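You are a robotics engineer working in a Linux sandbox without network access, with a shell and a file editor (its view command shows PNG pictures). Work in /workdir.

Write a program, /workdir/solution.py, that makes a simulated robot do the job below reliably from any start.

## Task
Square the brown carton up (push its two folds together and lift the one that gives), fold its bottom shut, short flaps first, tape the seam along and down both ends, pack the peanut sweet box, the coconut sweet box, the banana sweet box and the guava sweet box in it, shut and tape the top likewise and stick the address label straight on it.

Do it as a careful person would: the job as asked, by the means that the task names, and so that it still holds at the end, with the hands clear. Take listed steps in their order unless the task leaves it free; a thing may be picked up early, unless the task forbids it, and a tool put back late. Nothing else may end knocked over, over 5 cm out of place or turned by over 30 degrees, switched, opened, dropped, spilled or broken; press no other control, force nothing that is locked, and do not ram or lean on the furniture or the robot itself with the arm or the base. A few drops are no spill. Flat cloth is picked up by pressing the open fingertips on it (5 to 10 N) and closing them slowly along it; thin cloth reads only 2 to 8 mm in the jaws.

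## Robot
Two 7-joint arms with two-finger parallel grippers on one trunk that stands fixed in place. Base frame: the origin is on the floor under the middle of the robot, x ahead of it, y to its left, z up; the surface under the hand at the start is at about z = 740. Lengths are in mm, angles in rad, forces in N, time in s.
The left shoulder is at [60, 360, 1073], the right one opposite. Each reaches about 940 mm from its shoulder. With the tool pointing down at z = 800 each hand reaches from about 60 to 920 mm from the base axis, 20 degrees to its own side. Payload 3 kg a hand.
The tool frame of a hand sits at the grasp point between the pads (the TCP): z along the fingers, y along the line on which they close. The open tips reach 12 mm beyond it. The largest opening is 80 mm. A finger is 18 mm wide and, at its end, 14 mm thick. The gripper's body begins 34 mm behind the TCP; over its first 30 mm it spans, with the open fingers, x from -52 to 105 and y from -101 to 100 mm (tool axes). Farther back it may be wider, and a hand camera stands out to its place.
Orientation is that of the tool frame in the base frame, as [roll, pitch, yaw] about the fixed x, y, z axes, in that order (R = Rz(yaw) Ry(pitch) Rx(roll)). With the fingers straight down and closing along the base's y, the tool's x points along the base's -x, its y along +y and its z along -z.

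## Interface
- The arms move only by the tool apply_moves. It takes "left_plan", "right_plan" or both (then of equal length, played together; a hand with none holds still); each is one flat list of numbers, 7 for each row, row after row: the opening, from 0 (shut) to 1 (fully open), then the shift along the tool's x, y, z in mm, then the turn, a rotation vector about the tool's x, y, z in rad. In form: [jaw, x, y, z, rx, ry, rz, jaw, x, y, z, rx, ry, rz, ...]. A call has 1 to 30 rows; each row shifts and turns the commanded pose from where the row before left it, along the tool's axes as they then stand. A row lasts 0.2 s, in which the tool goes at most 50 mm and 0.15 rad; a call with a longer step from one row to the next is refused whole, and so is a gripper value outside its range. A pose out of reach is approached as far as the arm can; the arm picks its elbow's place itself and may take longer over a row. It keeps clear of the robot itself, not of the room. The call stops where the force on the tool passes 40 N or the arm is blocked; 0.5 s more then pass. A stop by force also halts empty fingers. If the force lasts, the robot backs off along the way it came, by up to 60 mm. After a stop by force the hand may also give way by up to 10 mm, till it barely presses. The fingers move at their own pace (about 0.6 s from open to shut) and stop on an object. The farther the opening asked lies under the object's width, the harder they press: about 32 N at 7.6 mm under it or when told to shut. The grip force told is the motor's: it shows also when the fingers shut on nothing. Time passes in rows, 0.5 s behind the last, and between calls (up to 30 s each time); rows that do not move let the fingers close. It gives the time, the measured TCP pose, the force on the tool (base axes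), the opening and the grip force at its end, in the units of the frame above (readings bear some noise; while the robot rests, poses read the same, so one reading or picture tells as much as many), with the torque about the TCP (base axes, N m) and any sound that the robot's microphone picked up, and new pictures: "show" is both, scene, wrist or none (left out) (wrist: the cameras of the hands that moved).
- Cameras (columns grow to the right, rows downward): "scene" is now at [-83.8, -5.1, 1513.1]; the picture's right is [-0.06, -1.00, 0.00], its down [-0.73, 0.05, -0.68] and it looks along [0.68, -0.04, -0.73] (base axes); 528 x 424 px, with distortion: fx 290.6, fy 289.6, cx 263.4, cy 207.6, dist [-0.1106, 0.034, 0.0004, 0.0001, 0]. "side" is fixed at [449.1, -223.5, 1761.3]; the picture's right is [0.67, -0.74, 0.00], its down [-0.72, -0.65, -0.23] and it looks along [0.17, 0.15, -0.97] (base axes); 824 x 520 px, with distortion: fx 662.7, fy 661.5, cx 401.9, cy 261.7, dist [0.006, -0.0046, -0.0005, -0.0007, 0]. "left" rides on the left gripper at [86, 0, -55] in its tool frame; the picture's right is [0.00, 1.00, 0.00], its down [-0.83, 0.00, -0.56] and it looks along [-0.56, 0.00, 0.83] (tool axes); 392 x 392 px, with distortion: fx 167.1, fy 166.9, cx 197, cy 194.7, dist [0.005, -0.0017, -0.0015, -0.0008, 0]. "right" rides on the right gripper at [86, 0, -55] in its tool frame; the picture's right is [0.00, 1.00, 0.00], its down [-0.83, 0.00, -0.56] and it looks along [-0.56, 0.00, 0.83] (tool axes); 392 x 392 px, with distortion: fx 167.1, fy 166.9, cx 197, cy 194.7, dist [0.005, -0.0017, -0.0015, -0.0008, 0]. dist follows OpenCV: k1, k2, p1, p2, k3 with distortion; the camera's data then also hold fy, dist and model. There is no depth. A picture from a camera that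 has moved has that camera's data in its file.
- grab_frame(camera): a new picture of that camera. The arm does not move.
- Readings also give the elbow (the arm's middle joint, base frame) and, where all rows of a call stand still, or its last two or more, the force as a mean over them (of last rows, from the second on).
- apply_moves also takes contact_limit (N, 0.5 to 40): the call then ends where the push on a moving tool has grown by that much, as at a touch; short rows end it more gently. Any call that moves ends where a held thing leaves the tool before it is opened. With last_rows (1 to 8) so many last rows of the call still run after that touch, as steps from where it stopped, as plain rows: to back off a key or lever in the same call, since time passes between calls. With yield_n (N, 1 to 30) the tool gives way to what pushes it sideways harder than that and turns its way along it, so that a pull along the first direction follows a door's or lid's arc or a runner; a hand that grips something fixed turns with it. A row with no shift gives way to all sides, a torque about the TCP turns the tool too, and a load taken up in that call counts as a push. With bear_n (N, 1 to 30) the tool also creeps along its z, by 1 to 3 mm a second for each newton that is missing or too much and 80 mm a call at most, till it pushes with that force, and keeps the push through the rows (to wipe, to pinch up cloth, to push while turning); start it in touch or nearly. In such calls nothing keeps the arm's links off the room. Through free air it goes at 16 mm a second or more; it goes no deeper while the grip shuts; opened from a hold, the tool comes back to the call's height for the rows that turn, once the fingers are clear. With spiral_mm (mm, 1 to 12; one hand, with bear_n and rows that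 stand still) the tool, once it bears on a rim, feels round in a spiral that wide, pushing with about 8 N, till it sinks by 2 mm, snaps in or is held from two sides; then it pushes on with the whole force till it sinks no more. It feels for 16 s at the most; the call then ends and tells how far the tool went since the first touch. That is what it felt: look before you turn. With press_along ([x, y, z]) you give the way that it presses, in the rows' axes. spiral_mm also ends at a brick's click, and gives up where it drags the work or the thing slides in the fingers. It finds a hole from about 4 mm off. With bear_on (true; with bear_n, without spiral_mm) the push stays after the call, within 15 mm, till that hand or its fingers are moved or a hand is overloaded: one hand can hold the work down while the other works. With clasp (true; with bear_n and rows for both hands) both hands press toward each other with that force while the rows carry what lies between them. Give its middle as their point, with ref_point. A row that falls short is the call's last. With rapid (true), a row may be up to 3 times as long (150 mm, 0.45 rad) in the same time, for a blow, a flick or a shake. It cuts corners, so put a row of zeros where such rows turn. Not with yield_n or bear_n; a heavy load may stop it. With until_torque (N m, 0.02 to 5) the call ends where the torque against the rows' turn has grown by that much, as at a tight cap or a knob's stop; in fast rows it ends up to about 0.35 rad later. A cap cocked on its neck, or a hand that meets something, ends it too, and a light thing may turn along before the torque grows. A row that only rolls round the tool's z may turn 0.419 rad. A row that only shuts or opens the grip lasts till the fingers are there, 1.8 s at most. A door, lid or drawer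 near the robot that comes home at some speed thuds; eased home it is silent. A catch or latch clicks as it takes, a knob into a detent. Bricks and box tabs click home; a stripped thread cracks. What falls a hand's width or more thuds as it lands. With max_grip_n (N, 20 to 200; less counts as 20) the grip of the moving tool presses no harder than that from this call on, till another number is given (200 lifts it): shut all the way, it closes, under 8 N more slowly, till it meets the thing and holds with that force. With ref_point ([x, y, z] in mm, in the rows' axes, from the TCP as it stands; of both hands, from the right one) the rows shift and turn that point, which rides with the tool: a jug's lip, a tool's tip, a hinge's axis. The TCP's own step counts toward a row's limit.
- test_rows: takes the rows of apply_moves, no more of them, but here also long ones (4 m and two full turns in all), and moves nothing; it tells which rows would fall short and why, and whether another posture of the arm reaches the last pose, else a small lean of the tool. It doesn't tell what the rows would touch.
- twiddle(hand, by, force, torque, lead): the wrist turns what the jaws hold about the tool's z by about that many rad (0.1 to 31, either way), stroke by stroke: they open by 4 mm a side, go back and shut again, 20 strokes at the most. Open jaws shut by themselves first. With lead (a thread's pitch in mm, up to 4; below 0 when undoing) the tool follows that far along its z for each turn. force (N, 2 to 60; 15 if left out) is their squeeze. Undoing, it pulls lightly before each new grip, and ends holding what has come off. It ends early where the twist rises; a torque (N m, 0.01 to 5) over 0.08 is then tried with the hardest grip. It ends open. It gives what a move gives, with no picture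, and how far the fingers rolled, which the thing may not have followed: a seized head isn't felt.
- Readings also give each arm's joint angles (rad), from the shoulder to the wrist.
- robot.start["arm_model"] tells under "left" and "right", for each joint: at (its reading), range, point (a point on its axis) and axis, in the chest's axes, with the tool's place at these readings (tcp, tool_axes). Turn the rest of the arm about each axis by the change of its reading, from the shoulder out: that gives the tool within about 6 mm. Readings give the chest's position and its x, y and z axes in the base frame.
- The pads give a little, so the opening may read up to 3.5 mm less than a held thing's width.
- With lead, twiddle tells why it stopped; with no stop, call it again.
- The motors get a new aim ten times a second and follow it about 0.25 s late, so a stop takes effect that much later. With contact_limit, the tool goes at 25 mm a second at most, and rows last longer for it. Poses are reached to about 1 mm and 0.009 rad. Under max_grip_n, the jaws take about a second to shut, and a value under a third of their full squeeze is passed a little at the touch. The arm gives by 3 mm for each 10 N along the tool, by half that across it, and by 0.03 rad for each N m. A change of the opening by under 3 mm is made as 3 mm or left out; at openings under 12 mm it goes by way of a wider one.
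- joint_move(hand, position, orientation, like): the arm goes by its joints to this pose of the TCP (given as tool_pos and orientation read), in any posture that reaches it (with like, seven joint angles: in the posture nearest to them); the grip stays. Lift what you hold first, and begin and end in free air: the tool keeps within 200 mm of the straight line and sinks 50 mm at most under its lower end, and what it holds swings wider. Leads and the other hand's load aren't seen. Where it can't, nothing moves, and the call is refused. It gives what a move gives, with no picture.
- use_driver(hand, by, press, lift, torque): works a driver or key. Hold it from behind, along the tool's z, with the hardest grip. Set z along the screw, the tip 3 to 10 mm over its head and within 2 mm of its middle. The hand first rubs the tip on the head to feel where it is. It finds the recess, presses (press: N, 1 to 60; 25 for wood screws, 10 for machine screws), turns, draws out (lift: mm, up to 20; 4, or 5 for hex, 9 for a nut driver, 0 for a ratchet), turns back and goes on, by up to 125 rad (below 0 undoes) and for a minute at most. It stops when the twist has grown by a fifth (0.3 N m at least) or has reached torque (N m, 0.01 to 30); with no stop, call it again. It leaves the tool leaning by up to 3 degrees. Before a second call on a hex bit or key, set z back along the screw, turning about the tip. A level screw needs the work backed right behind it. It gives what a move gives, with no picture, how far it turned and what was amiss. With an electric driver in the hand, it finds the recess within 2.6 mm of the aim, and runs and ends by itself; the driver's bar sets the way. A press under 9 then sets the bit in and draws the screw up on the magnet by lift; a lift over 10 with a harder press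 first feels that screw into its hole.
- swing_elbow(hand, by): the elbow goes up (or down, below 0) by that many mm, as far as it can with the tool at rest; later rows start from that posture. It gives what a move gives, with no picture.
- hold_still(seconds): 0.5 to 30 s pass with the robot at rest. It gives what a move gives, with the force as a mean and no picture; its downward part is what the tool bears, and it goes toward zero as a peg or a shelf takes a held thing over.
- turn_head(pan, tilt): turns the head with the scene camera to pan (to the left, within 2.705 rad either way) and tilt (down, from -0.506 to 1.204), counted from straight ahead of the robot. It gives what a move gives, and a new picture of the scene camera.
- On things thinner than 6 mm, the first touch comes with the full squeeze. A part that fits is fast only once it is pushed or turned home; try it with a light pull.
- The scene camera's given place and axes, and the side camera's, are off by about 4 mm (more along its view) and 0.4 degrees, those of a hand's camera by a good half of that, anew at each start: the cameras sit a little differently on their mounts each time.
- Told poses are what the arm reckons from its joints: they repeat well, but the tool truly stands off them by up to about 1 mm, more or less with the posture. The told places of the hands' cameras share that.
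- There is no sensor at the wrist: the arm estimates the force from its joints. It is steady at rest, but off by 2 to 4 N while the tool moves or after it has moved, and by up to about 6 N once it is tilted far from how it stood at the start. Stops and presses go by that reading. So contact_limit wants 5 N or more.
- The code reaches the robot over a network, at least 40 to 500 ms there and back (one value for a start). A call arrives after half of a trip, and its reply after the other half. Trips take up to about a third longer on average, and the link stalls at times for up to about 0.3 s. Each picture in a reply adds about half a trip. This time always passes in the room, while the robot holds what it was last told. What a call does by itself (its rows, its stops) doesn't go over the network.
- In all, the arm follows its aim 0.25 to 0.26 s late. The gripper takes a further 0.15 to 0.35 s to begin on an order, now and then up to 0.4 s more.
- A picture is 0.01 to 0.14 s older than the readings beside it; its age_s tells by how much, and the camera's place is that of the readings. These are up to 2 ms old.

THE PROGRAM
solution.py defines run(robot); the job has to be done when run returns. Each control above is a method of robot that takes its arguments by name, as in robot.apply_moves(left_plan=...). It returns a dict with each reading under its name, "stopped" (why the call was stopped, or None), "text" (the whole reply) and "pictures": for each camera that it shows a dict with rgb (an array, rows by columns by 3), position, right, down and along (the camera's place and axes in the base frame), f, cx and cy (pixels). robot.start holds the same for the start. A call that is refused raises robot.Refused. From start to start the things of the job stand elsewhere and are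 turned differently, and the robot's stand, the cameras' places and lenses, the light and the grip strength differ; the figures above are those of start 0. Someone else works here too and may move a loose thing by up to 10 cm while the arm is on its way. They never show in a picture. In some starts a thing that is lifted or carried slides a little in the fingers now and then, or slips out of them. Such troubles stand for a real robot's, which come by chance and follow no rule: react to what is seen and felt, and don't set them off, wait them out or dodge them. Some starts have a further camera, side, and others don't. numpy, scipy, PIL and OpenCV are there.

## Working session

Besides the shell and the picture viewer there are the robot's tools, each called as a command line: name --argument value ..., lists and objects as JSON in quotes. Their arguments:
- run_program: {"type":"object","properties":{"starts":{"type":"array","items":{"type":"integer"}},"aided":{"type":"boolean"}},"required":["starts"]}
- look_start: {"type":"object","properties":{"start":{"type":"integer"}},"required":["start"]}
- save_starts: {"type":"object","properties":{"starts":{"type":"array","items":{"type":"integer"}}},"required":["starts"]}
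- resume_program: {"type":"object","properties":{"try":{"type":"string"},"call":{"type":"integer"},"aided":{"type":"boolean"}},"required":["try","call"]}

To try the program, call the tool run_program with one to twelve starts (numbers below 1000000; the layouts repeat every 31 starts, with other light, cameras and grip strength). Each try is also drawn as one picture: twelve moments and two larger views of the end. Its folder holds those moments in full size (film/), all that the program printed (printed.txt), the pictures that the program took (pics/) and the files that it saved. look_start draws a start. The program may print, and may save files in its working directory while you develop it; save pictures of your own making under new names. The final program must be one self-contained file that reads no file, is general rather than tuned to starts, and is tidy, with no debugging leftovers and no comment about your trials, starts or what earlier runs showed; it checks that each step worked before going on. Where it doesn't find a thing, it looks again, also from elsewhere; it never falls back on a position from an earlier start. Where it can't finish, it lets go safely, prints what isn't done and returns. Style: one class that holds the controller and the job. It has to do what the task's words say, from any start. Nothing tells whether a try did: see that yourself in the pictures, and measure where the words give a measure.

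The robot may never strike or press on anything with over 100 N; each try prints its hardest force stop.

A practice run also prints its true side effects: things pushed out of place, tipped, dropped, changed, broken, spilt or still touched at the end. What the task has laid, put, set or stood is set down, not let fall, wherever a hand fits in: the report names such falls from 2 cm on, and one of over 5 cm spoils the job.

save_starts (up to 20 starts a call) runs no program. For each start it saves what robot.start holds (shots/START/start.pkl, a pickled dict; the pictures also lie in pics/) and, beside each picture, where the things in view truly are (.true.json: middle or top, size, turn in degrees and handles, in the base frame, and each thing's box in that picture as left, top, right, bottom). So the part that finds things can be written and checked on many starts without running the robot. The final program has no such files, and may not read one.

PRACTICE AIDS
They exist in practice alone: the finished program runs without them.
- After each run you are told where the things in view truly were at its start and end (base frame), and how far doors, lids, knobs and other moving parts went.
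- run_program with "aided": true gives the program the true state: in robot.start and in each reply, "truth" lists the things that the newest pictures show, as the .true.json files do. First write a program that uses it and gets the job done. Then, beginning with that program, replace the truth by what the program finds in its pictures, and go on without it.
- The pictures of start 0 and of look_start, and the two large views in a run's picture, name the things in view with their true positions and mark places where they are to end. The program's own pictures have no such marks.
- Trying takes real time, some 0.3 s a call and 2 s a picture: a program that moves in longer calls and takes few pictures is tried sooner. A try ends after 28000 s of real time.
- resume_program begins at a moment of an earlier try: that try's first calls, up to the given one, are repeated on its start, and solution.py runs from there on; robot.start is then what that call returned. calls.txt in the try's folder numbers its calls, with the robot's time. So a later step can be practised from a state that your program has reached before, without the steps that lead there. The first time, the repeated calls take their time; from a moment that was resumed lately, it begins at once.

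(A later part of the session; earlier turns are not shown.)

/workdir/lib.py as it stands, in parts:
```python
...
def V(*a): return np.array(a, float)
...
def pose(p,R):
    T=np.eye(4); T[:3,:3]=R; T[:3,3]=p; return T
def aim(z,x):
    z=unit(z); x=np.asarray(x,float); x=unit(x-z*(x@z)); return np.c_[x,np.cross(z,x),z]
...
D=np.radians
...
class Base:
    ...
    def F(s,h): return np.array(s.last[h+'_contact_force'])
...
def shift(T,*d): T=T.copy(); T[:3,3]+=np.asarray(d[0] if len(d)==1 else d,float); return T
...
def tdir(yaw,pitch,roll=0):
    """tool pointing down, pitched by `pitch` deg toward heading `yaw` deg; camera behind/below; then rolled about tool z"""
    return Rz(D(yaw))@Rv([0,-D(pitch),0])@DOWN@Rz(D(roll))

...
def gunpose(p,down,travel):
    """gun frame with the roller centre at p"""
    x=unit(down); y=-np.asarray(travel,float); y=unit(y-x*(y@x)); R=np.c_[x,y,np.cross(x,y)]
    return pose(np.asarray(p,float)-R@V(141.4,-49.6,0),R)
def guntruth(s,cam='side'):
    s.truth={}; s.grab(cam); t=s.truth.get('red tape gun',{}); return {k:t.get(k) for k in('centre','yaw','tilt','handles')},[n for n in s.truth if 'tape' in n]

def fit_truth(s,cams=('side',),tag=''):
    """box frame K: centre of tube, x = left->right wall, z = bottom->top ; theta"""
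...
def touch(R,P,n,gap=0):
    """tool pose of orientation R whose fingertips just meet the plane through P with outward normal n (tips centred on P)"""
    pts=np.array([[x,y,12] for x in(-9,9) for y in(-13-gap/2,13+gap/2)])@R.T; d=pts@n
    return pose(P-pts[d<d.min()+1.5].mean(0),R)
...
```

```bash
cd /workdir; cat mk.sh last.sh; for i in 18 20 21 22 28; do echo "#### e$i"; cat exp/e$i.py; done
```

```text
#!/bin/bash
# mk.sh exp.py [runprefix call]
cat lib.py $1 > solution.py
if [ -n "$2" ]; then python3 - $2 $3 >> solution.py <<'P'
import sys,glob,pickle,base64
d=glob.glob('runs/%s*'%sys.argv[1])[0]; L=open(d+'/calls.txt').read().split('\n')
t=float([l for l in L if l.split() and l.split()[0]==sys.argv[2]][0].split()[1])
ck=pickle.load(open(d+'/ck.pkl','rb')); k=min(ck,key=lambda k:abs(k-t)); print('ck',d,t,k,file=sys.stderr)
print('CK=%r'%base64.b64encode(pickle.dumps(ck[k])))
P
fi
python3 -m py_compile solution.py
#!/bin/bash
# last.sh cams... : montage of the last picture of each camera of the latest run
d=$(ls -d runs/* | tail -1); f=""
for c in "$@"; do f="$f $(ls $d/pics/*_$c.png | tail -1)"; done
python3 - $f <<'P'
import sys
from PIL import Image
ims=[Image.open(f).convert('RGB') for f in sys.argv[1:]]
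h=520; ims=[i.resize((int(i.width*h/i.height),h),Image.LANCZOS) for i in ims]
M=Image.new('RGB',(sum(i.width for i in ims),h)); x=0
for i in ims: M.paste(i,(x,0)); x+=i.width
M.save('v/m.png')
P
#### e18

def run(robot):
    s=Base(robot); q=dict(quiet=True)
    C=pose([556,-105,740],Rz(D(-90.4)))
    P=lambda *a:(C@V(*a,1))[:3]
    def L(x,pitch=0,z=1):
        R=tdir(-90.4,pitch); return pose(P(x,0,z+max(0,18*np.sin(D(pitch))))-R@V(-9,0,12),R)
    A=V(-9,-40,12); B=V(-9,40,12)
    def hook(x,z,tilt=15,pt=A):
        R=Rv(-D(tilt)*C[:3,0])@tdir(89.6-45,0); y=20 if pt is A else 20-56
        return pose(P(x,y,z)-R@pt,R)
    print(handpts(hook(255,4))[:,2].min(),np.linalg.inv(C)@hook(255,4)@V(*B,1))
    s.go(left=[(L(-115,0,100),.75),L(-115,0,20)],right=[hook(267,100),hook(267,25)],**q)
    s.go(left=L(-115),right=hook(267,4),step=8,**q)
    s.go(left=L(-91,0,.5),right=hook(241,4),step=3)
    sh=lambda t:np.interp(t,[25,65],[0,127])
    b=lambda t:np.interp(t,[10,25,40],[28,4,1])/2
    def arc(t): return hook(105+150*np.cos(D(t))+3.5*np.sin(D(t))-b(t)+sh(t),max(4,150*np.sin(D(t))-5))
    def left(t):
        p=np.interp(t,[35,65],[0,22]); T=L(-105,p); pts=(handpts(T)-C[:3,3])@C[:3,:3]; pts=pts[pts[:,2]<150]; a=D(t)
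        pen=((pts[:,0]+105)*np.sin(a)-(pts[:,2]-3.5)*np.cos(a)+3.5).max()/np.sin(a)
        return L(-105-(max(0,pen) if t>45 else 0)+b(t)+sh(t),p)
    s.go(right=[arc(5),arc(10)],step=2,**q); fit_truth(s,tag='10')
    s.go(left=[left(t) for t in(15,20,25)],right=[arc(t) for t in(15,20,25)],step=4,**q)
    ths=np.arange(30,86,5)
    s.go(left=[left(t) for t in ths],right=[arc(t) for t in ths],step=10,**q); fit_truth(s,tag='85')
    x=(np.linalg.inv(C)@s.cmd['right']@V(*B,1))[0]
    s.go(right=[hook(x,154,6,B),hook(x,154,-4,B)],step=3,turn=.05,**q); fit_truth(s,tag='pressed')
    s.go(left=[shift(s.cmd['left'],0,15,0),shift(s.cmd['left'],0,60,60),shift(s.cmd['left'],0,160,150)],**q)
    x0=x-150*np.cos(D(85))
    top=lambda t,lead=0,dz=-3:hook(x0+150*np.cos(D(t))-lead,7+150*np.sin(D(t))+dz,-4,B)
    for tm,hold in((128,0),(128,0),(128,8),(128,25),(140,0)):
        s.go(right=[top(t,np.interp(t,[90,105],[0,4]),np.interp(t,[100,tm],[-3,-1])) for t in np.linspace(90,tm,8)],step=16,**q)
        if hold: s.take(robot.hold_still(seconds=hold))
        fit_truth(s,tag=tm)
        s.go(right=[top(t,0,0) for t in np.linspace(tm,88,8)]+[top(88,0,20)],step=16,**q); K,th=fit_truth(s,tag='rest')
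        if th>86 or th<70: break
        c=(np.linalg.inv(C)@K)[0,3]-75*np.cos(D(th)); x0=c+50
        s.go(right=[top(th,0,10),top(th,0,-2)],step=5,**q)
    s.go(right=top(th,0,60),**q)
#### e20

def run(robot):
    s=Base(robot); q=dict(quiet=True)
    C=pose([556,-105,740],Rz(D(-90.4)))
    P=lambda *a:(C@V(*a,1))[:3]
    def L(x,pitch=0,z=1):
        R=tdir(-90.4,pitch); return pose(P(x,0,z+max(0,18*np.sin(D(pitch))))-R@V(-9,0,12),R)
    A=V(-9,-40,12); B=V(-9,40,12)
    def hook(x,z,tilt=15,pt=A):
        R=Rv(-D(tilt)*C[:3,0])@tdir(89.6-45,0); y=20 if pt is A else 20-56
        return pose(P(x,y,z)-R@pt,R)
    sh=lambda t:np.interp(t,[25,65],[0,127])
    b=lambda t:np.interp(t,[10,25,40],[28,2,0])/2
    def arc(t): return hook(105+150*np.cos(D(t))+3.5*np.sin(D(t))-b(t)+sh(t),max(4,150*np.sin(D(t))-5))
    def left(t):
        p=np.interp(t,[35,65],[0,22]); T=L(-105,p); pts=(handpts(T)-C[:3,3])@C[:3,:3]; pts=pts[pts[:,2]<150]; a=D(t)
        pen=((pts[:,0]+105)*np.sin(a)-(pts[:,2]-3.5)*np.cos(a)+3.5).max()/np.sin(a)
        return L(-105-(max(0,pen) if t>45 else 0)+b(t)+sh(t),p,np.interp(t,[15,25],[1,3]))
    s.go(left=[left(t) for t in(15,20,25)],right=[arc(t) for t in(15,20,25)],step=4,**q)
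    ths=np.arange(30,86,5)
    s.go(left=[left(t) for t in ths],right=[arc(t) for t in ths],step=10,**q); fit_truth(s,tag='85')
    x=(np.linalg.inv(C)@s.cmd['right']@V(*B,1))[0]
    s.go(right=[hook(x,154,6,B),hook(x,154,-4,B)],step=3,turn=.05,**q); fit_truth(s,tag='pressed')
    s.go(left=[shift(s.cmd['left'],0,15,0),shift(s.cmd['left'],0,60,60),shift(s.cmd['left'],0,160,150)],**q)
    x0=x-150*np.cos(D(85))
    top=lambda t,lead=0,dz=-3:hook(x0+150*np.cos(D(t))-lead,7+150*np.sin(D(t))+dz,-4,B)
    for tm,hold in((128,0),(128,0),(128,8),(128,25),(140,0)):
        s.go(right=[top(t,np.interp(t,[90,105],[0,4]),np.interp(t,[100,tm],[-3,-1])) for t in np.linspace(90,tm,8)],step=16,**q)
        if hold: s.take(robot.hold_still(seconds=hold))
        fit_truth(s,tag=tm)
        s.go(right=[top(t,0,0) for t in np.linspace(tm,88,8)]+[top(88,0,20)],step=16,**q); K,th=fit_truth(s,tag='rest')
        if th>86 or th<70: break
        c=(np.linalg.inv(C)@K)[0,3]-75*np.cos(D(th)); x0=c+50
        s.go(right=[top(th,0,10),top(th,0,-2)],step=5,**q)
    s.go(right=top(th,0,60),**q)
#### e21

def run(robot):
    s=Base(robot); q=dict(quiet=True)
    C=pose([556,-105,740],Rz(D(-90.4)))
    P=lambda *a:(C@V(*a,1))[:3]
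    def L(x,pitch=0,z=1):
        R=tdir(-90.4,pitch); return pose(P(x,0,z+max(0,18*np.sin(D(pitch))))-R@V(-9,0,12),R)
    A=V(-9,-40,12); B=V(-9,40,12)
    def hook(x,z,tilt=15,pt=A):
        R=Rv(-D(tilt)*C[:3,0])@tdir(89.6-45,0); y=20 if pt is A else 20-56
        return pose(P(x,y,z)-R@pt,R)
    sh=lambda t:np.interp(t,[25,65],[0,127])
    b=lambda t:np.interp(t,[10,25,40],[28,2,0])/2
    def arc(t): return hook(105+150*np.cos(D(t))+3.5*np.sin(D(t))-b(t)+sh(t),max(4,150*np.sin(D(t))-5))
    def left(t):
        p=np.interp(t,[35,65],[0,22]); T=L(-105,p); pts=(handpts(T)-C[:3,3])@C[:3,:3]; pts=pts[pts[:,2]<150]; a=D(t)
        pen=((pts[:,0]+105)*np.sin(a)-(pts[:,2]-3.5)*np.cos(a)+3.5).max()/np.sin(a)
        return L(-105-(max(0,pen) if t>45 else 0)+b(t)+sh(t),p,np.interp(t,[15,25],[1,3]))
    s.go(left=[left(t) for t in(90,95)],right=[arc(t) for t in(90,95)],step=10,**q); fit_truth(s,tag='95')
    x=(np.linalg.inv(C)@s.cmd['right']@V(*B,1))[0]
    s.go(right=[hook(x,151.5,8,B)],step=3,turn=.05,**q); fit_truth(s,tag='pressed')
    s.go(left=[shift(s.cmd['left'],0,15,0),shift(s.cmd['left'],0,60,60),shift(s.cmd['left'],0,160,150)],**q)
    s.go(right=hook(x,152,-4,B),turn=.07,**q); fit_truth(s,tag='alone')
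    x0=x-150*np.cos(D(92))
    top=lambda t,lead=0,dz=-3:hook(x0+150*np.cos(D(t))-lead,7+150*np.sin(D(t))+dz,-4,B)
    for tm,hold in((128,0),(128,0),(128,8),(128,25),(140,0)):
        s.go(right=[top(t,np.interp(t,[90,105],[0,4]),np.interp(t,[100,tm],[-5,-1])) for t in np.linspace(92,tm,8)],step=16,**q)
        if hold: s.take(robot.hold_still(seconds=hold))
        fit_truth(s,tag=tm)
        s.go(right=[top(t,0,0) for t in np.linspace(tm,88,8)]+[top(88,0,20)],step=16,**q); K,th=fit_truth(s,tag='rest')
        if th>86 or th<70: break
        c=(np.linalg.inv(C)@K)[0,3]-75*np.cos(D(th)); x0=c+50
        s.go(right=[top(th,0,10),top(th,0,-4)],step=5,**q)
    s.go(right=top(th,0,60),**q)
#### e22

def run(robot):
    s=Base(robot); q=dict(quiet=True)
    C=pose([556,-105,740],Rz(D(-90.4)))
    P=lambda *a:(C@V(*a,1))[:3]
    def L(x,pitch=0,z=1):
        R=tdir(-90.4,pitch); return pose(P(x,0,z+max(0,18*np.sin(D(pitch))))-R@V(-9,0,12),R)
    A=V(-9,-40,12); B=V(-9,40,12)
    def hook(x,z,tilt=15,pt=A):
        R=Rv(-D(tilt)*C[:3,0])@tdir(89.6-45,0); y=20 if pt is A else 20-56
        return pose(P(x,y,z)-R@pt,R)
    sh=lambda t:np.interp(t,[25,65],[0,127])
    b=lambda t:np.interp(t,[10,25,40],[28,2,0])/2
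    def arc(t): return hook(105+150*np.cos(D(t))+3.5*np.sin(D(t))-b(t)+sh(t),max(4,150*np.sin(D(t))-5))
    def left(t):
        p=np.interp(t,[35,65],[0,22]); T=L(-105,p); pts=(handpts(T)-C[:3,3])@C[:3,:3]; pts=pts[pts[:,2]<150]; a=D(t)
        pen=((pts[:,0]+105)*np.sin(a)-(pts[:,2]-3.5)*np.cos(a)+3.5).max()/np.sin(a)
        return L(-105-(max(0,pen) if t>45 else 0)+b(t)+sh(t),p,np.interp(t,[15,25],[1,3]))
    x=(np.linalg.inv(C)@s.cmd['right']@V(*B,1))[0]; x0=x-150*np.cos(D(128))+4
    top=lambda t,lead=0,dz=-3:hook(x0+150*np.cos(D(t))-lead,7+150*np.sin(D(t))+dz,-4,B)
    s.take(robot.hold_still(seconds=20)); fit_truth(s,tag='held')
    s.go(right=[top(t,0,0) for t in np.linspace(128,88,8)]+[top(88,0,40)],step=16,**q); K,th=fit_truth(s,tag='rest')
    s.take(robot.hold_still(seconds=10)); fit_truth(s,tag='later')
#### e28

def run(robot):
    s=Base(robot); q=dict(quiet=True); sg={'left':1,'right':-1}
    C=pose([556,-105,740],Rz(D(-90.4)))
    P=lambda *a:(C@V(*a,1))[:3]
    A=V(-9,-40,12); B=V(-9,40,12)
    def hook(x,z,tilt=15,pt=A):
        R=Rv(-D(tilt)*C[:3,0])@tdir(89.6-45,0); y=20 if pt is A else 20-56
        return pose(P(x,y,z)-R@pt,R)
    K,th=fit_truth(s,tag='start')
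    x0=(np.linalg.inv(C)@K)[0,3]-75*np.cos(D(th))+40
    top=lambda t,lead=0,dz=-3:hook(x0+150*np.cos(D(t))-lead,7+150*np.sin(D(t))+dz,-4,B)
    s.go(right=[top(th,0,10),top(th,0,-2)],step=5,**q); fit_truth(s,tag='press')
    s.go(right=[top(92,2,-3)],step=5,**q); fit_truth(s,tag='92')
    s.go(right=[top(t,np.interp(t,[90,105],[2,4]),np.interp(t,[100,132],[-4,-1])) for t in np.linspace(95,132,8)],step=16,**q); fit_truth(s,tag='132')
    s.take(robot.hold_still(seconds=20)); fit_truth(s,tag='held')
    s.go(right=[top(t,0,0) for t in np.linspace(132,88,8)]+[top(88,0,40)],step=16,**q); K,th=fit_truth(s,tag='rest')
    s.go(left=(pose([480,150,1020],tdir(-30,0)),.25),right=(pose([480,-400,1020],tdir(30,0)),.25),**q)
    K,th=fit_truth(s,tag='start'); c=K[:3,3]; ex=K[:3,0]; ez=K[:3,2]
    u=D(20); U=np.sin(u)*ez-np.cos(u)*V(0,0,1); m=c+V(0,0,10)+ex*10/np.tan(D(th))
    G=lambda h,d:palm(m-sg[h]*ex*d,sg[h]*ex,U,40,-1)
    s.go(**{h:[shift(G(h,140),0,0,110),G(h,135),G(h,118)] for h in H},**q)
    for d in(109,107.5):
        s.go(**{h:G(h,d) for h in H},step=1.5,**q); fit_truth(s,tag=d)
    for v in(V(10,0,0),V(-10,0,0),V(0,0,10)):
        s.go(**{h:shift(s.cmd[h],v) for h in H},step=2,**q); fit_truth(s,tag=v)
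```

```bash
cd /workdir; for i in 31 32 35 36 37 38 39 40 41 43 44; do echo "#### e$i"; cat exp/e$i.py; done
```

```text
#### e31

def run(robot):
    s=Base(robot); q=dict(quiet=True)
    K,th=fit_truth(s,tag='start'); c=K[:3,3]; ex=K[:3,0]; ez=K[:3,2]; up=V(0,0,1)
    pitch,psi=D(22),D(-25)
    f=np.cos(pitch)*ez-np.sin(pitch)*up; e=-ex
    G=pose(c-51*ez+76.5*up-66*f,aim(np.cos(psi)*f+np.sin(psi)*e,np.sin(psi)*f-np.cos(psi)*e))
    s.go(left=pose([480,250,1020],tdir(-30,0)),right=(shift(G,-28*ez+V(0,0,45)),1))
    s.go(right=[shift(G,-28*ez),G],step=20)
    s.grip(right=0); fit_truth(s,tag='pinched')
    lift=lambda t:np.interp(t,[0,15,45,70,90],[0,45,75,75,68])
    path=lambda t:shift(about(G,c,e*D(t)),0,0,lift(t))
    s.go(right=[path(t) for t in(5,10,15,30,45)],step=15,turn=.07); fit_truth(s,tag=45)
    s.go(right=[path(t) for t in(60,75,84)],step=15,turn=.07); K,th=fit_truth(s,tag=84)
#### e32

def run(robot):
    s=Base(robot); q=dict(quiet=True); up=V(0,0,1); sg={'left':1,'right':-1}
    K,th=fit_truth(s,tag='start')
    if abs(K[2,2])<.9: K=pose([539,-227,905],aim([-.21,-.01,-.98],[0,-1,0]))
    K1=pose([560,-200,740+127+8],aim(-up,[0,-1,0]))
    s.go(right=K1@np.linalg.inv(K)@s.cmd['right'],step=10,turn=.06,**q); fit_truth(s,tag='upright')
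    s.go(right=shift(s.cmd['right'],0,0,-8),step=3,**q); fit_truth(s,tag='down')
    s.grip(right=.5,**q); s.go(right=s.cmd['right']@pose([0,0,-60],np.eye(3)),**q); K,th=fit_truth(s,cams=('side','scene'),tag='free')
    if abs(K[2,2])<.9: K=shift(K1,0,0,-8)
    c=K[:3,3]; el=-K[:3,0]
    def T(h,phi,back=0):
        P,n=flap(c+sg[h]*106.75*el+47*up+V(-12,0,0),-sg[h]*el,phi,np.interp(phi,[0,55,80],[62,55,35]))
        return touch(Rv([-sg[h]*D(35),0,0])@DOWN,P+back*n,n)
    s.go(**{h:[(shift(T(h,0,40),0,0,60),0),T(h,0,20),T(h,0,5)] for h in H})
    for phis in((0,5,10),(15,20,30),(40,50,60),(70,80,90)):
        s.go(**{h:[T(h,p) for p in phis] for h in H},step=4,**q); fit_truth(s,cams=('side','scene'),tag=phis[-1])
    s.go(**{h:[T(h,p) for p in(80,70,60,50)]+[shift(T(h,50),0,0,60)] for h in H},step=10,**q); fit_truth(s,cams=('side','scene'),tag='free')
#### e35

def run(robot):
    s=Base(robot); q=dict(quiet=True); up=V(0,0,1); sg={'left':1,'right':-1}
    K,th=fit_truth(s,tag='start'); c=K[:3,3]; el=-K[:3,0]; ew=np.cross(el,up)
    G=pose(c+76.75*ew+(51+64)*up,aim(-up,-el))
    s.go(**{h:shift(s.cmd[h],0,sg[h]*40,110) for h in H},**q)
    s.go(left=pose([480,200,1050],tdir(-30,0)),right=[(shift(G,0,-120,90),.4),shift(G,0,0,60),G],**q)
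    s.grip(right=0,**q)
    s.go(right=[shift(about(G,c,[0,0,-D(t)]),0,0,7) for t in(0,30,60,91)],turn=.1,**q)
    s.go(right=shift(s.cmd['right'],0,0,-7),step=3,**q); s.grip(right=.4,**q); s.go(right=shift(s.cmd['right'],0,0,50),**q)
    K,th=fit_truth(s,tag='turned'); c=K[:3,3]; ew=V(0,1,0)
    if abs(K[0,0])>.9: ew=np.cross(up,K[:3,0])*np.sign(K[0,0])
    def T(h,phi,back=0,dx=0,lean=42):
        P,n=flap(c+sg[h]*76.75*ew+51*up+V(dx,0,0),-sg[h]*ew,phi,np.interp(phi,[0,45,80],[66,55,40]))
        return touch(Rv([-sg[h]*D(lean),0,0])@DOWN,P+back*n,n)
    L=pose(c+42*ew+(48+12-3)*up,aim(-up,ew))
    s.go(left=[(shift(L,0,100,130),1),shift(L,0,0,120),shift(L,0,0,40)],right=[(shift(T('right',0,40),0,0,60),0),T('right',0,20),T('right',0,5)])
    s.go(left=L,step=8); fit_truth(s,cams=('side','scene'),tag='held')
    for phis in((0,5,10),(15,20,30),(40,50,60),(70,80,88)):
        o=s.go(right=[T('right',p) for p in phis],step=4,contact_limit=20,**q); fit_truth(s,cams=('side','scene'),tag=phis[-1])
        if o['stopped']: return
    s.go(right=shift(s.cmd['right'],0,0,-4),step=2)
    s.go(left=[shift(L,0,0,120),(shift(T('left',0,40),0,0,80),0),T('left',0,20),T('left',0,5)]); fit_truth(s,cams=('side','scene'),tag='left out')
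    for phis in((0,5,10),(15,20,30),(40,50,60),(70,80,88)):
        o=s.go(left=[T('left',p) for p in phis],step=4,contact_limit=20,**q); fit_truth(s,cams=('side','scene'),tag=phis[-1])
        if o['stopped']: return
    s.take(robot.hold_still(seconds=10))
    s.go(**{h:[T(h,p) for p in(80,70,60,50,40,30)]+[shift(T(h,30),0,sg[h]*50,80)] for h in H},step=10,**q); fit_truth(s,cams=('side','scene'),tag='free')
#### e36

def run(robot):
    s=Base(robot); q=dict(quiet=True); up=V(0,0,1); sg={'left':1,'right':-1}; cams=('side','scene')
    K,th=fit_truth(s,tag='start'); c=K[:3,3]; ew=V(0,1,0)
    if abs(K[0,0])>.9: ew=np.cross(up,K[:3,0])*np.sign(K[0,0])
    def T(h,phi,back=0,dx=0,lean=42):
        P,n=flap(c+sg[h]*76.75*ew+51*up+V(dx,0,0),-sg[h]*ew,phi,np.interp(phi,[0,25,50,80],[68,64,58,40]))
        return touch(Rv([-sg[h]*D(lean),0,0])@DOWN,P+back*n,n)
    L=pose(c+44*ew+(48+12-16)*up,aim(-up,ew))
    s.go(left=L,step=8,**q); fit_truth(s,cams=cams,tag='held')
    for phis in((0,5,10),(15,20,30),(40,50)):
        o=s.go(right=[T('right',p) for p in phis],step=4,**q); fit_truth(s,cams=cams,tag=phis[-1])
        if o['stopped']: return
    s.go(left=[shift(L,0,0,120),(shift(T('left',0,40),0,0,80),0),T('left',0,20),T('left',0,5)],**q); fit_truth(s,cams=cams,tag='left out')
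    s.go(right=[T('right',p) for p in(60,70,80,90)],step=4,**q); fit_truth(s,cams=cams,tag='r90')
    s.go(right=shift(s.cmd['right'],0,0,-3),step=2,**q)
    for phis in((0,5,10),(15,20,30),(40,50,60),(70,80,90)):
        o=s.go(left=[T('left',p) for p in phis],step=4,**q); fit_truth(s,cams=cams,tag=phis[-1])
        if o['stopped']: return
    s.take(robot.hold_still(seconds=10))
    s.go(**{h:[T(h,p) for p in(80,70,60,50,40,30)]+[shift(T(h,30),0,sg[h]*50,80)] for h in H},step=10,**q); fit_truth(s,cams=cams,tag='free')
#### e37

def run(robot):
    s=Base(robot); q=dict(quiet=True); up=V(0,0,1); sg={'left':1,'right':-1}; cams=('side','scene')
    K,th=fit_truth(s,tag='start'); c=K[:3,3]; ew=V(0,1,0)
    if abs(K[0,0])>.9: ew=np.cross(up,K[:3,0])*np.sign(K[0,0])
    def T(h,phi,back=0,dx=0,lean=42):
        P,n=flap(c+sg[h]*76.75*ew+51*up+V(dx,0,0),-sg[h]*ew,phi,np.interp(phi,[0,25,50,80],[68,64,58,40]))
        return touch(Rv([-sg[h]*D(lean),0,0])@DOWN,P+back*n,n)
    L=pose(c+44*ew+(48+12-16)*up,aim(-up,ew))
    for phis in((36,42),):
        o=s.go(right=[T('right',p) for p in phis],step=4,**q); fit_truth(s,cams=cams,tag=phis[-1])
        if o['stopped']: return
    s.go(left=[shift(L,0,0,120),(shift(T('left',0,40),0,0,80),0),T('left',0,20),T('left',0,5)],**q); fit_truth(s,cams=cams,tag='left out')
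    s.go(right=[T('right',p) for p in(60,70,80,90)],step=4,**q); fit_truth(s,cams=cams,tag='r90')
    s.go(right=shift(s.cmd['right'],0,0,-3),step=2,**q)
    for phis in((0,5,10),(15,20,30),(40,50,60),(70,80,90)):
        o=s.go(left=[T('left',p) for p in phis],step=4,**q); fit_truth(s,cams=cams,tag=phis[-1])
        if o['stopped']: return
    s.take(robot.hold_still(seconds=10))
    s.go(**{h:[T(h,p) for p in(80,70,60,50,40,30)]+[shift(T(h,30),0,sg[h]*50,80)] for h in H},step=10,**q); fit_truth(s,cams=cams,tag='free')
#### e38

def run(robot):
    s=Base(robot); q=dict(quiet=True); up=V(0,0,1); sg={'left':1,'right':-1}; cams=('side','scene')
    K,th=fit_truth(s,tag='start'); c=K[:3,3]; ew=V(0,1,0); el=V(1,0,0)
    def T(h,phi,back=0,dx=0,lean=35):
        P,n=flap(c+sg[h]*76.75*ew+51*up+V(dx,0,0),-sg[h]*ew,phi,np.interp(phi,[0,25,50,80],[68,64,58,50]))
        return touch(aim(-np.cos(D(lean))*up-np.sin(D(lean))*sg[h]*ew,sg[h]*ew),P+back*n,n)
    g=guntruth(s)[0]; print(g)
    Gn=pose([614,-566,769],Rz(D(g['yaw'] or 10))); rel=pose([-40,-12,0],tdir(0,0)); P=Gn@rel
    s.go(left=[shift(s.cmd['left'],0,30,30),shift(T('left',30,30),0,0,40),T('left',30,8)],right=[(shift(s.cmd['right'],0,-60,30),.6),shift(P,0,0,200),shift(P,0,0,60)],**q)
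    s.go(left=[T('left',p) for p in(30,40,50,60,70,80,90)],step=5,**q); fit_truth(s,cams=cams,tag='l90')
    s.go(right=P,step=20,**q); s.grip(right=0); s.go(right=shift(P,0,0,150),**q)
    s.go(left=[T('left',p) for p in(80,70,60,50,40)]+[shift(T('left',40),0,0,60)],step=10,**q); fit_truth(s,cams=cams,tag='free')
    R=aim(-np.cos(D(15))*up+np.sin(D(15))*el,-el)
    L=touch(R,c-45*el+52.75*up,up,80)
    s.go(left=[(shift(L,0,0,110),1),shift(L,0,0,50)],**q); s.go(left=shift(L,0,0,-1),step=5); fit_truth(s,cams=cams,tag='hold')
    s.mem.update(rel=rel,L=L)
    G=lambda p,ga:gunpose(p,[-np.sin(D(ga)),0,-np.cos(D(ga))],[-np.cos(D(ga)),0,np.sin(D(ga))])@rel
    s.go(right=[gunpose([640,-560,950],[0,-1,0],[-1,0,0])@rel,G([740,-420,930],0),G([740,-300,900],30),G(c+V(150,0,10),45)]); fit_truth(s,cams=cams,tag='ready')
#### e39

def run(robot):
    s=Base(robot); q=dict(quiet=True); up=V(0,0,1); sg={'left':1,'right':-1}; cams=('side','scene')
    K,th=fit_truth(s,tag='start'); c=K[:3,3]; ew=V(0,1,0); el=V(1,0,0)
    rel=pose([-40,-12,0],tdir(0,0))
    R=aim(-np.cos(D(25))*up+np.sin(D(25))*el,-el)
    L=touch(R,c-65*el+52.75*up,up,80)
    s.go(left=[shift(s.cmd['left'],0,0,30),shift(L,0,0,30)],**q); s.go(left=shift(L,0,0,-1),step=5); fit_truth(s,cams=cams,tag='hold')
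    G=lambda p,ga:gunpose(p,[-np.sin(D(ga)),0,-np.cos(D(ga))],[-np.cos(D(ga)),0,np.sin(D(ga))])@rel
    s.go(right=[gunpose([640,-560,950],[0,-1,0],[-1,0,0])@rel,G([700,-420,970],0),G(c+V(125,0,80),10)]); fit_truth(s,cams=cams,tag='ready')
    s.go(right=[G(c+V(128,0,30),10)],**q)
    s.go(right=[G(c+V(108.5+12.3-2,0,30),10)],step=4); fit_truth(s,cams=cams,tag='wall')
    s.go(right=[G(c+V(108.5+10.3*np.cos(a),0,52.75+10.3*np.sin(a)),10) for a in D(np.arange(0,91,15))]+[G(c+V(70,0,52.75+9.3),10)],step=4); fit_truth(s,cams=cams,tag='top')
    s.grab('left'); s.grab('right')
#### e40

def run(robot):
    s=Base(robot); q=dict(quiet=True); up=V(0,0,1); sg={'left':1,'right':-1}; cams=('side','scene')
    K,th=fit_truth(s,tag='start'); c=K[:3,3]; ew=V(0,1,0); el=V(1,0,0)
    rel=pose([-40,-12,0],tdir(0,0)); L=s.cmd['left']
    s.go(left=[(shift(L,0,0,3),j) for j in(.9,.8,.7,.6,.5,.4,.3,.3,.3)],**q); s.go(left=shift(L,0,0,-3),step=2); fit_truth(s,cams=cams,tag='hold')
    G=lambda p,ga:gunpose(p,[-np.sin(D(ga)),0,-np.cos(D(ga))],[-np.cos(D(ga)),0,np.sin(D(ga))])@rel
    s.go(right=[G(c+V(128,0,15),15)],**q); print(guntruth(s))
    s.go(right=[G(c+V(108.5+12.3-5,0,15),15)],step=3); fit_truth(s,cams=cams,tag='wall')
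    s.go(right=[G(c+V(108.5+7.3*np.cos(a),0,54+9.3*np.sin(a)),15) for a in D(np.arange(0,91,15))],step=4)
    s.go(right=[G(c+V(50,0,54+9.3),15)],step=4); fit_truth(s,cams=cams,tag='top'); print(guntruth(s))
    s.grab('left'); s.grab('right')
#### e41

def run(robot):
    s=Base(robot); q=dict(quiet=True); up=V(0,0,1); sg={'left':1,'right':-1}; cams=('side','scene')
    K,th=fit_truth(s,tag='start'); c=K[:3,3]; ew=V(0,1,0); el=V(1,0,0)
    rel=pose([-40,-12,0],tdir(0,0)); L=s.cmd['left']
    G=lambda p,ga:gunpose(p,[-np.sin(D(ga)),0,-np.cos(D(ga))],[-np.cos(D(ga)),0,np.sin(D(ga))])@Tz@rel
    Tz=about(np.eye(4),V(-40,-12,0),[0,0,-D(3)])
    s.go(left=[shift(L,0,0,40),shift(L,0,250,80)],**q); fit_truth(s,cams=cams,tag='left off')
    s.go(right=[G(c+V(40,0,54+9.3),12),G(c+V(-20,0,54+9.3),0)],step=8); fit_truth(s,cams=cams,tag='mid')
    o=s.go(right=[G(c+V(-100,0,54+9.3),-30)],step=8); fit_truth(s,cams=cams,tag='end'); print(o['text']); print(guntruth(s))
    s.go(right=[G(c+V(-108.5-11*np.sin(a),0,54+10*np.cos(a)),-30-30*a/D(90)) for a in D(np.arange(0,91,15))],step=4); fit_truth(s,cams=cams,tag='corner')
    s.go(right=[G(c+V(-108.5-9,0,0),-65)],step=4); fit_truth(s,cams=cams,tag='down'); print(guntruth(s))
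    s.go(right=[G(c+V(-108.5-40,0,0),-65)],step=4); fit_truth(s,cams=cams,tag='off')
    s.go(right=[G(c+V(-108.5-40,-150,50),-65),G(c+V(0,-200,100),0)]); fit_truth(s,cams=cams,tag='away')
    s.go(left=s.lookpose(c+V(-20,0,50),[.3,-.5,-.8],220,[-1,0,0])); s.grab('left')
#### e43

def run(robot):
    s=Base(robot); q=dict(quiet=True); up=V(0,0,1); sg={'left':1,'right':-1}; cams=('side',)
    K,th=fit_truth(s,tag='start'); c=K[:3,3]; ew=V(0,1,0); el=V(1,0,0)
    rel=pose([-40,-17.5,0],tdir(0,0)); L=s.cmd['left']
    G=lambda a,h,ga:gunpose(c+V(a,1.5*a/105,52.75+h),[-np.sin(D(ga)),0,-np.cos(D(ga))],[-np.cos(D(ga)),0,np.sin(D(ga))])@rel
    def go(w,tag,**k):
        o=s.go(right=w,**q,**{'step':5,**k}); print(tag,'F',s.F('right'),'L',s.F('left'),np.round(s.meas('right')[:3,3]-s.cmd['right'][:3,3],1))
    r=12.3; p=3
    go([G(130,-45,12)],'pre',step=20); go([G(108.5+r-p,-45,12)],'wall',step=3); go([G(108.5+r-p,-20,12)],'up')
    go([G(108.5+(r-p)*np.cos(a),(r-p)*np.sin(a),12) for a in D(np.arange(0,91,15))],'corner')
    go([G(40,r-p,10)],'top'); fit_truth(s,cams=cams)
    R=aim(-np.cos(D(30))*up-np.sin(D(30))*ew,ew); L2=touch(R,c+58*ew+52.75*up,up,80)
    s.go(left=[shift(L,0,0,30),shift(L,0,120,40),(shift(L2,0,40,40),1),shift(L2,0,0,10)],**q); s.go(left=shift(L2,0,0,-4),step=3,**q)
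    go([G(-30,r-p,-10)],'mid'); go([G(-108.5,r-p,-35)],'end')
    go([G(-108.5-(r-p)*np.sin(a),(r-p)*np.cos(a),-35-15*a/D(90)) for a in D(np.arange(0,91,15))],'corner')
    go([G(-108.5-r+p,-45,-50)],'down'); fit_truth(s,cams=cams)
    for d in(5,10,20,30): go([G(-108.5-r-d,-45,-50)],d)
    for h in(-20,10,60): go([G(-108.5-r-30,h,-45)],h,step=15)
    s.go(left=[shift(L2,0,0,40),shift(L2,0,150,100)],**q)
    s.go(right=[G(-100,100,-10),shift(G(0,100,0),0,-250,0)],**q); fit_truth(s,cams=('side','scene'))
#### e44

def run(robot):
    s=Base(robot); q=dict(quiet=True); up=V(0,0,1); sg={'left':1,'right':-1}; cams=('side',)
    K,th=fit_truth(s,tag='start'); c=K[:3,3]; ew=V(0,1,0); el=V(1,0,0)
    rel=pose([-40,-17.5,0],tdir(0,0)); L=s.cmd['left']
    G=lambda a,h,ga:gunpose(c+V(a,1.5*a/105,52.75+h),[-np.sin(D(ga)),0,-np.cos(D(ga))],[-np.cos(D(ga)),0,np.sin(D(ga))])@rel
    def go(w,tag,**k):
        o=s.go(right=w,**q,**{'step':5,**k}); g=guntruth(s)[0]; x=''
        if g['centre']:
            d=np.array(g['handles'][0])-g['centre']; ga=np.arctan2(d[0],d[2])+D(10.3)
            x=np.round(np.array(g['centre'])-141.4*V(np.sin(ga),0,np.cos(ga))+49.6*V(-np.cos(ga),0,np.sin(ga))-c-52.75*up),round(np.degrees(ga))
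        print(tag,'F',s.F('right'),'L',s.F('left'),x,s.truth.get('brown carton',{}).get('centre'))
    r=12.3; s.go(left=shift(L,0,0,-4),**q)
    for ga,p in((12,8),(28,6),(42,6)):
        go([G(128,-50,ga)],ga,step=20); go([G(108.5+r-p,-50,ga)],'wall',step=3); go([G(108.5+r-p,-10,ga)],'up'); s.go(right=G(128,-10,ga),**q)
    s.go(right=[G(128,30,10),shift(G(60,100,0),0,-250,0)],**q)
    s.go(left=[shift(L,0,0,40),shift(L,0,150,100)],**q); fit_truth(s,cams=('side','scene'))
```

View /workdir/v/lay0.png

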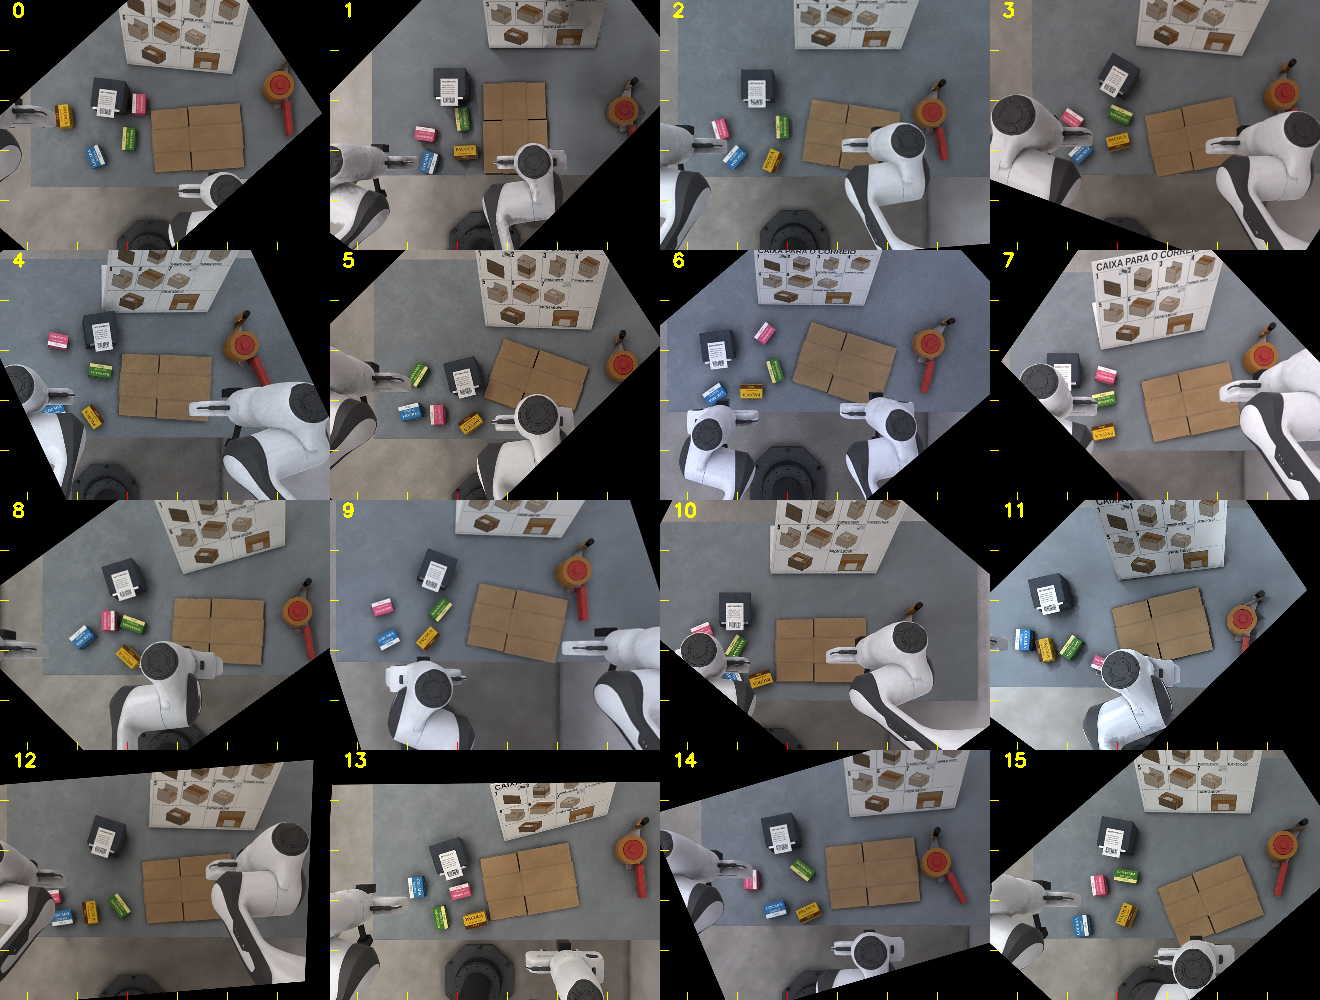

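View /workdir/v/lay1.png

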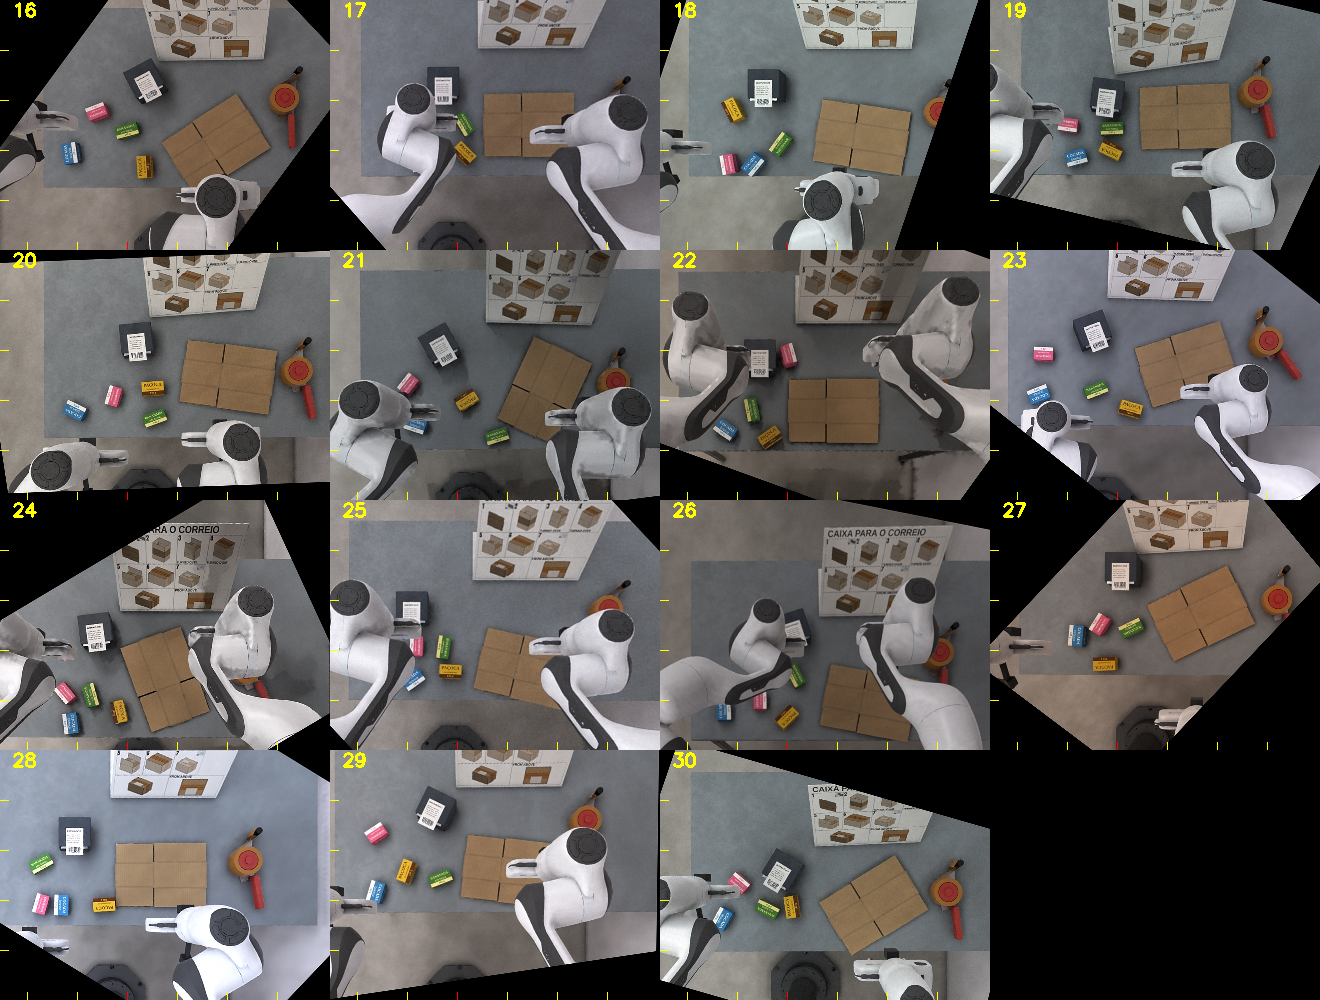

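```bash
cd /workdir; cat > exp/e46.py <<'E'

def run(robot):
    s=Base(robot); q=dict(quiet=True); up=V(0,0,1); sg={'left':1,'right':-1}; cams=('side',)
    K,th=fit_truth(s,tag='start'); c=K[:3,3]; ew=V(0,1,0); el=V(1,0,0)
    rel=pose([-40,-17.5,0],tdir(0,0)); L=s.cmd['left']
    G=lambda a,h,ga:gunpose(c+V(a,1.5*a/105,52.75+h),[-np.sin(D(ga)),0,-np.cos(D(ga))],[-np.cos(D(ga)),0,np.sin(D(ga))])@rel
    def go(w,tag,**k):
        o=s.go(right=w,**q,**{'step':5,**k}); g=guntruth(s)[0]; x=''
        if g['centre']:
            d=np.array(g['handles'][0])-g['centre']; ga=np.arctan2(d[0],d[2])+D(10.3)
            x=np.round(np.array(g['centre'])-141.4*V(np.sin(ga),0,np.cos(ga))+49.6*V(-np.cos(ga),0,np.sin(ga))-c-52.75*up),round(np.degrees(ga))
        print(tag,'F',s.F('right'),'L',s.F('left'),x,s.truth.get('brown carton',{}).get('centre'))
    r=12.3; s.go(left=shift(L,0,0,-4),**q); p=8; pt=5
    go([G(130,-50,10)],'pre',step=20); go([G(108.5+r-p,-50,10)],'wall',step=3); go([G(108.5+r-p,-5,10)],'up')
    go([G(108.5+(r-p)*np.cos(a),(r-pt)*np.sin(a),10) for a in D(np.arange(0,91,15))],'corner',step=3)
    go([G(40,r-pt,10)],'top')
    R=aim(-np.cos(D(30))*up-np.sin(D(30))*ew,ew); L2=touch(R,c+58*ew+52.75*up,up,80)
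    s.go(left=[shift(L,0,0,30),shift(L,0,120,40),(shift(L2,0,40,40),1),shift(L2,0,0,10)],**q); s.go(left=shift(L2,0,0,-6),step=3,**q)
    go([G(-30,r-pt,-10)],'mid'); go([G(-108.5,r-pt,-35)],'end')
    go([G(-108.5-(r-p)*np.sin(a),(r-pt)*np.cos(a),-35-15*a/D(90)) for a in D(np.arange(0,91,15))],'corner',step=3)
    go([G(-108.5-r+p,-25,-50)],'down'); go([G(-108.5-r+p,-50,-50)],'down')
    for d in(5,20): go([G(-108.5-r-d,-50,-50)],d)
    for h in(-20,10,60): go([G(-108.5-r-20,h,-45)],h,step=15)
    s.go(left=[shift(L2,0,0,40),shift(L2,0,150,100)],**q)
    s.go(right=[G(-100,100,-10),shift(G(0,100,0),0,-250,0)],**q); fit_truth(s,cams=('side','scene'))
E
./mk.sh exp/e46.py 048 235
```

```text
ck runs/048_start22 331.6 331.3
```

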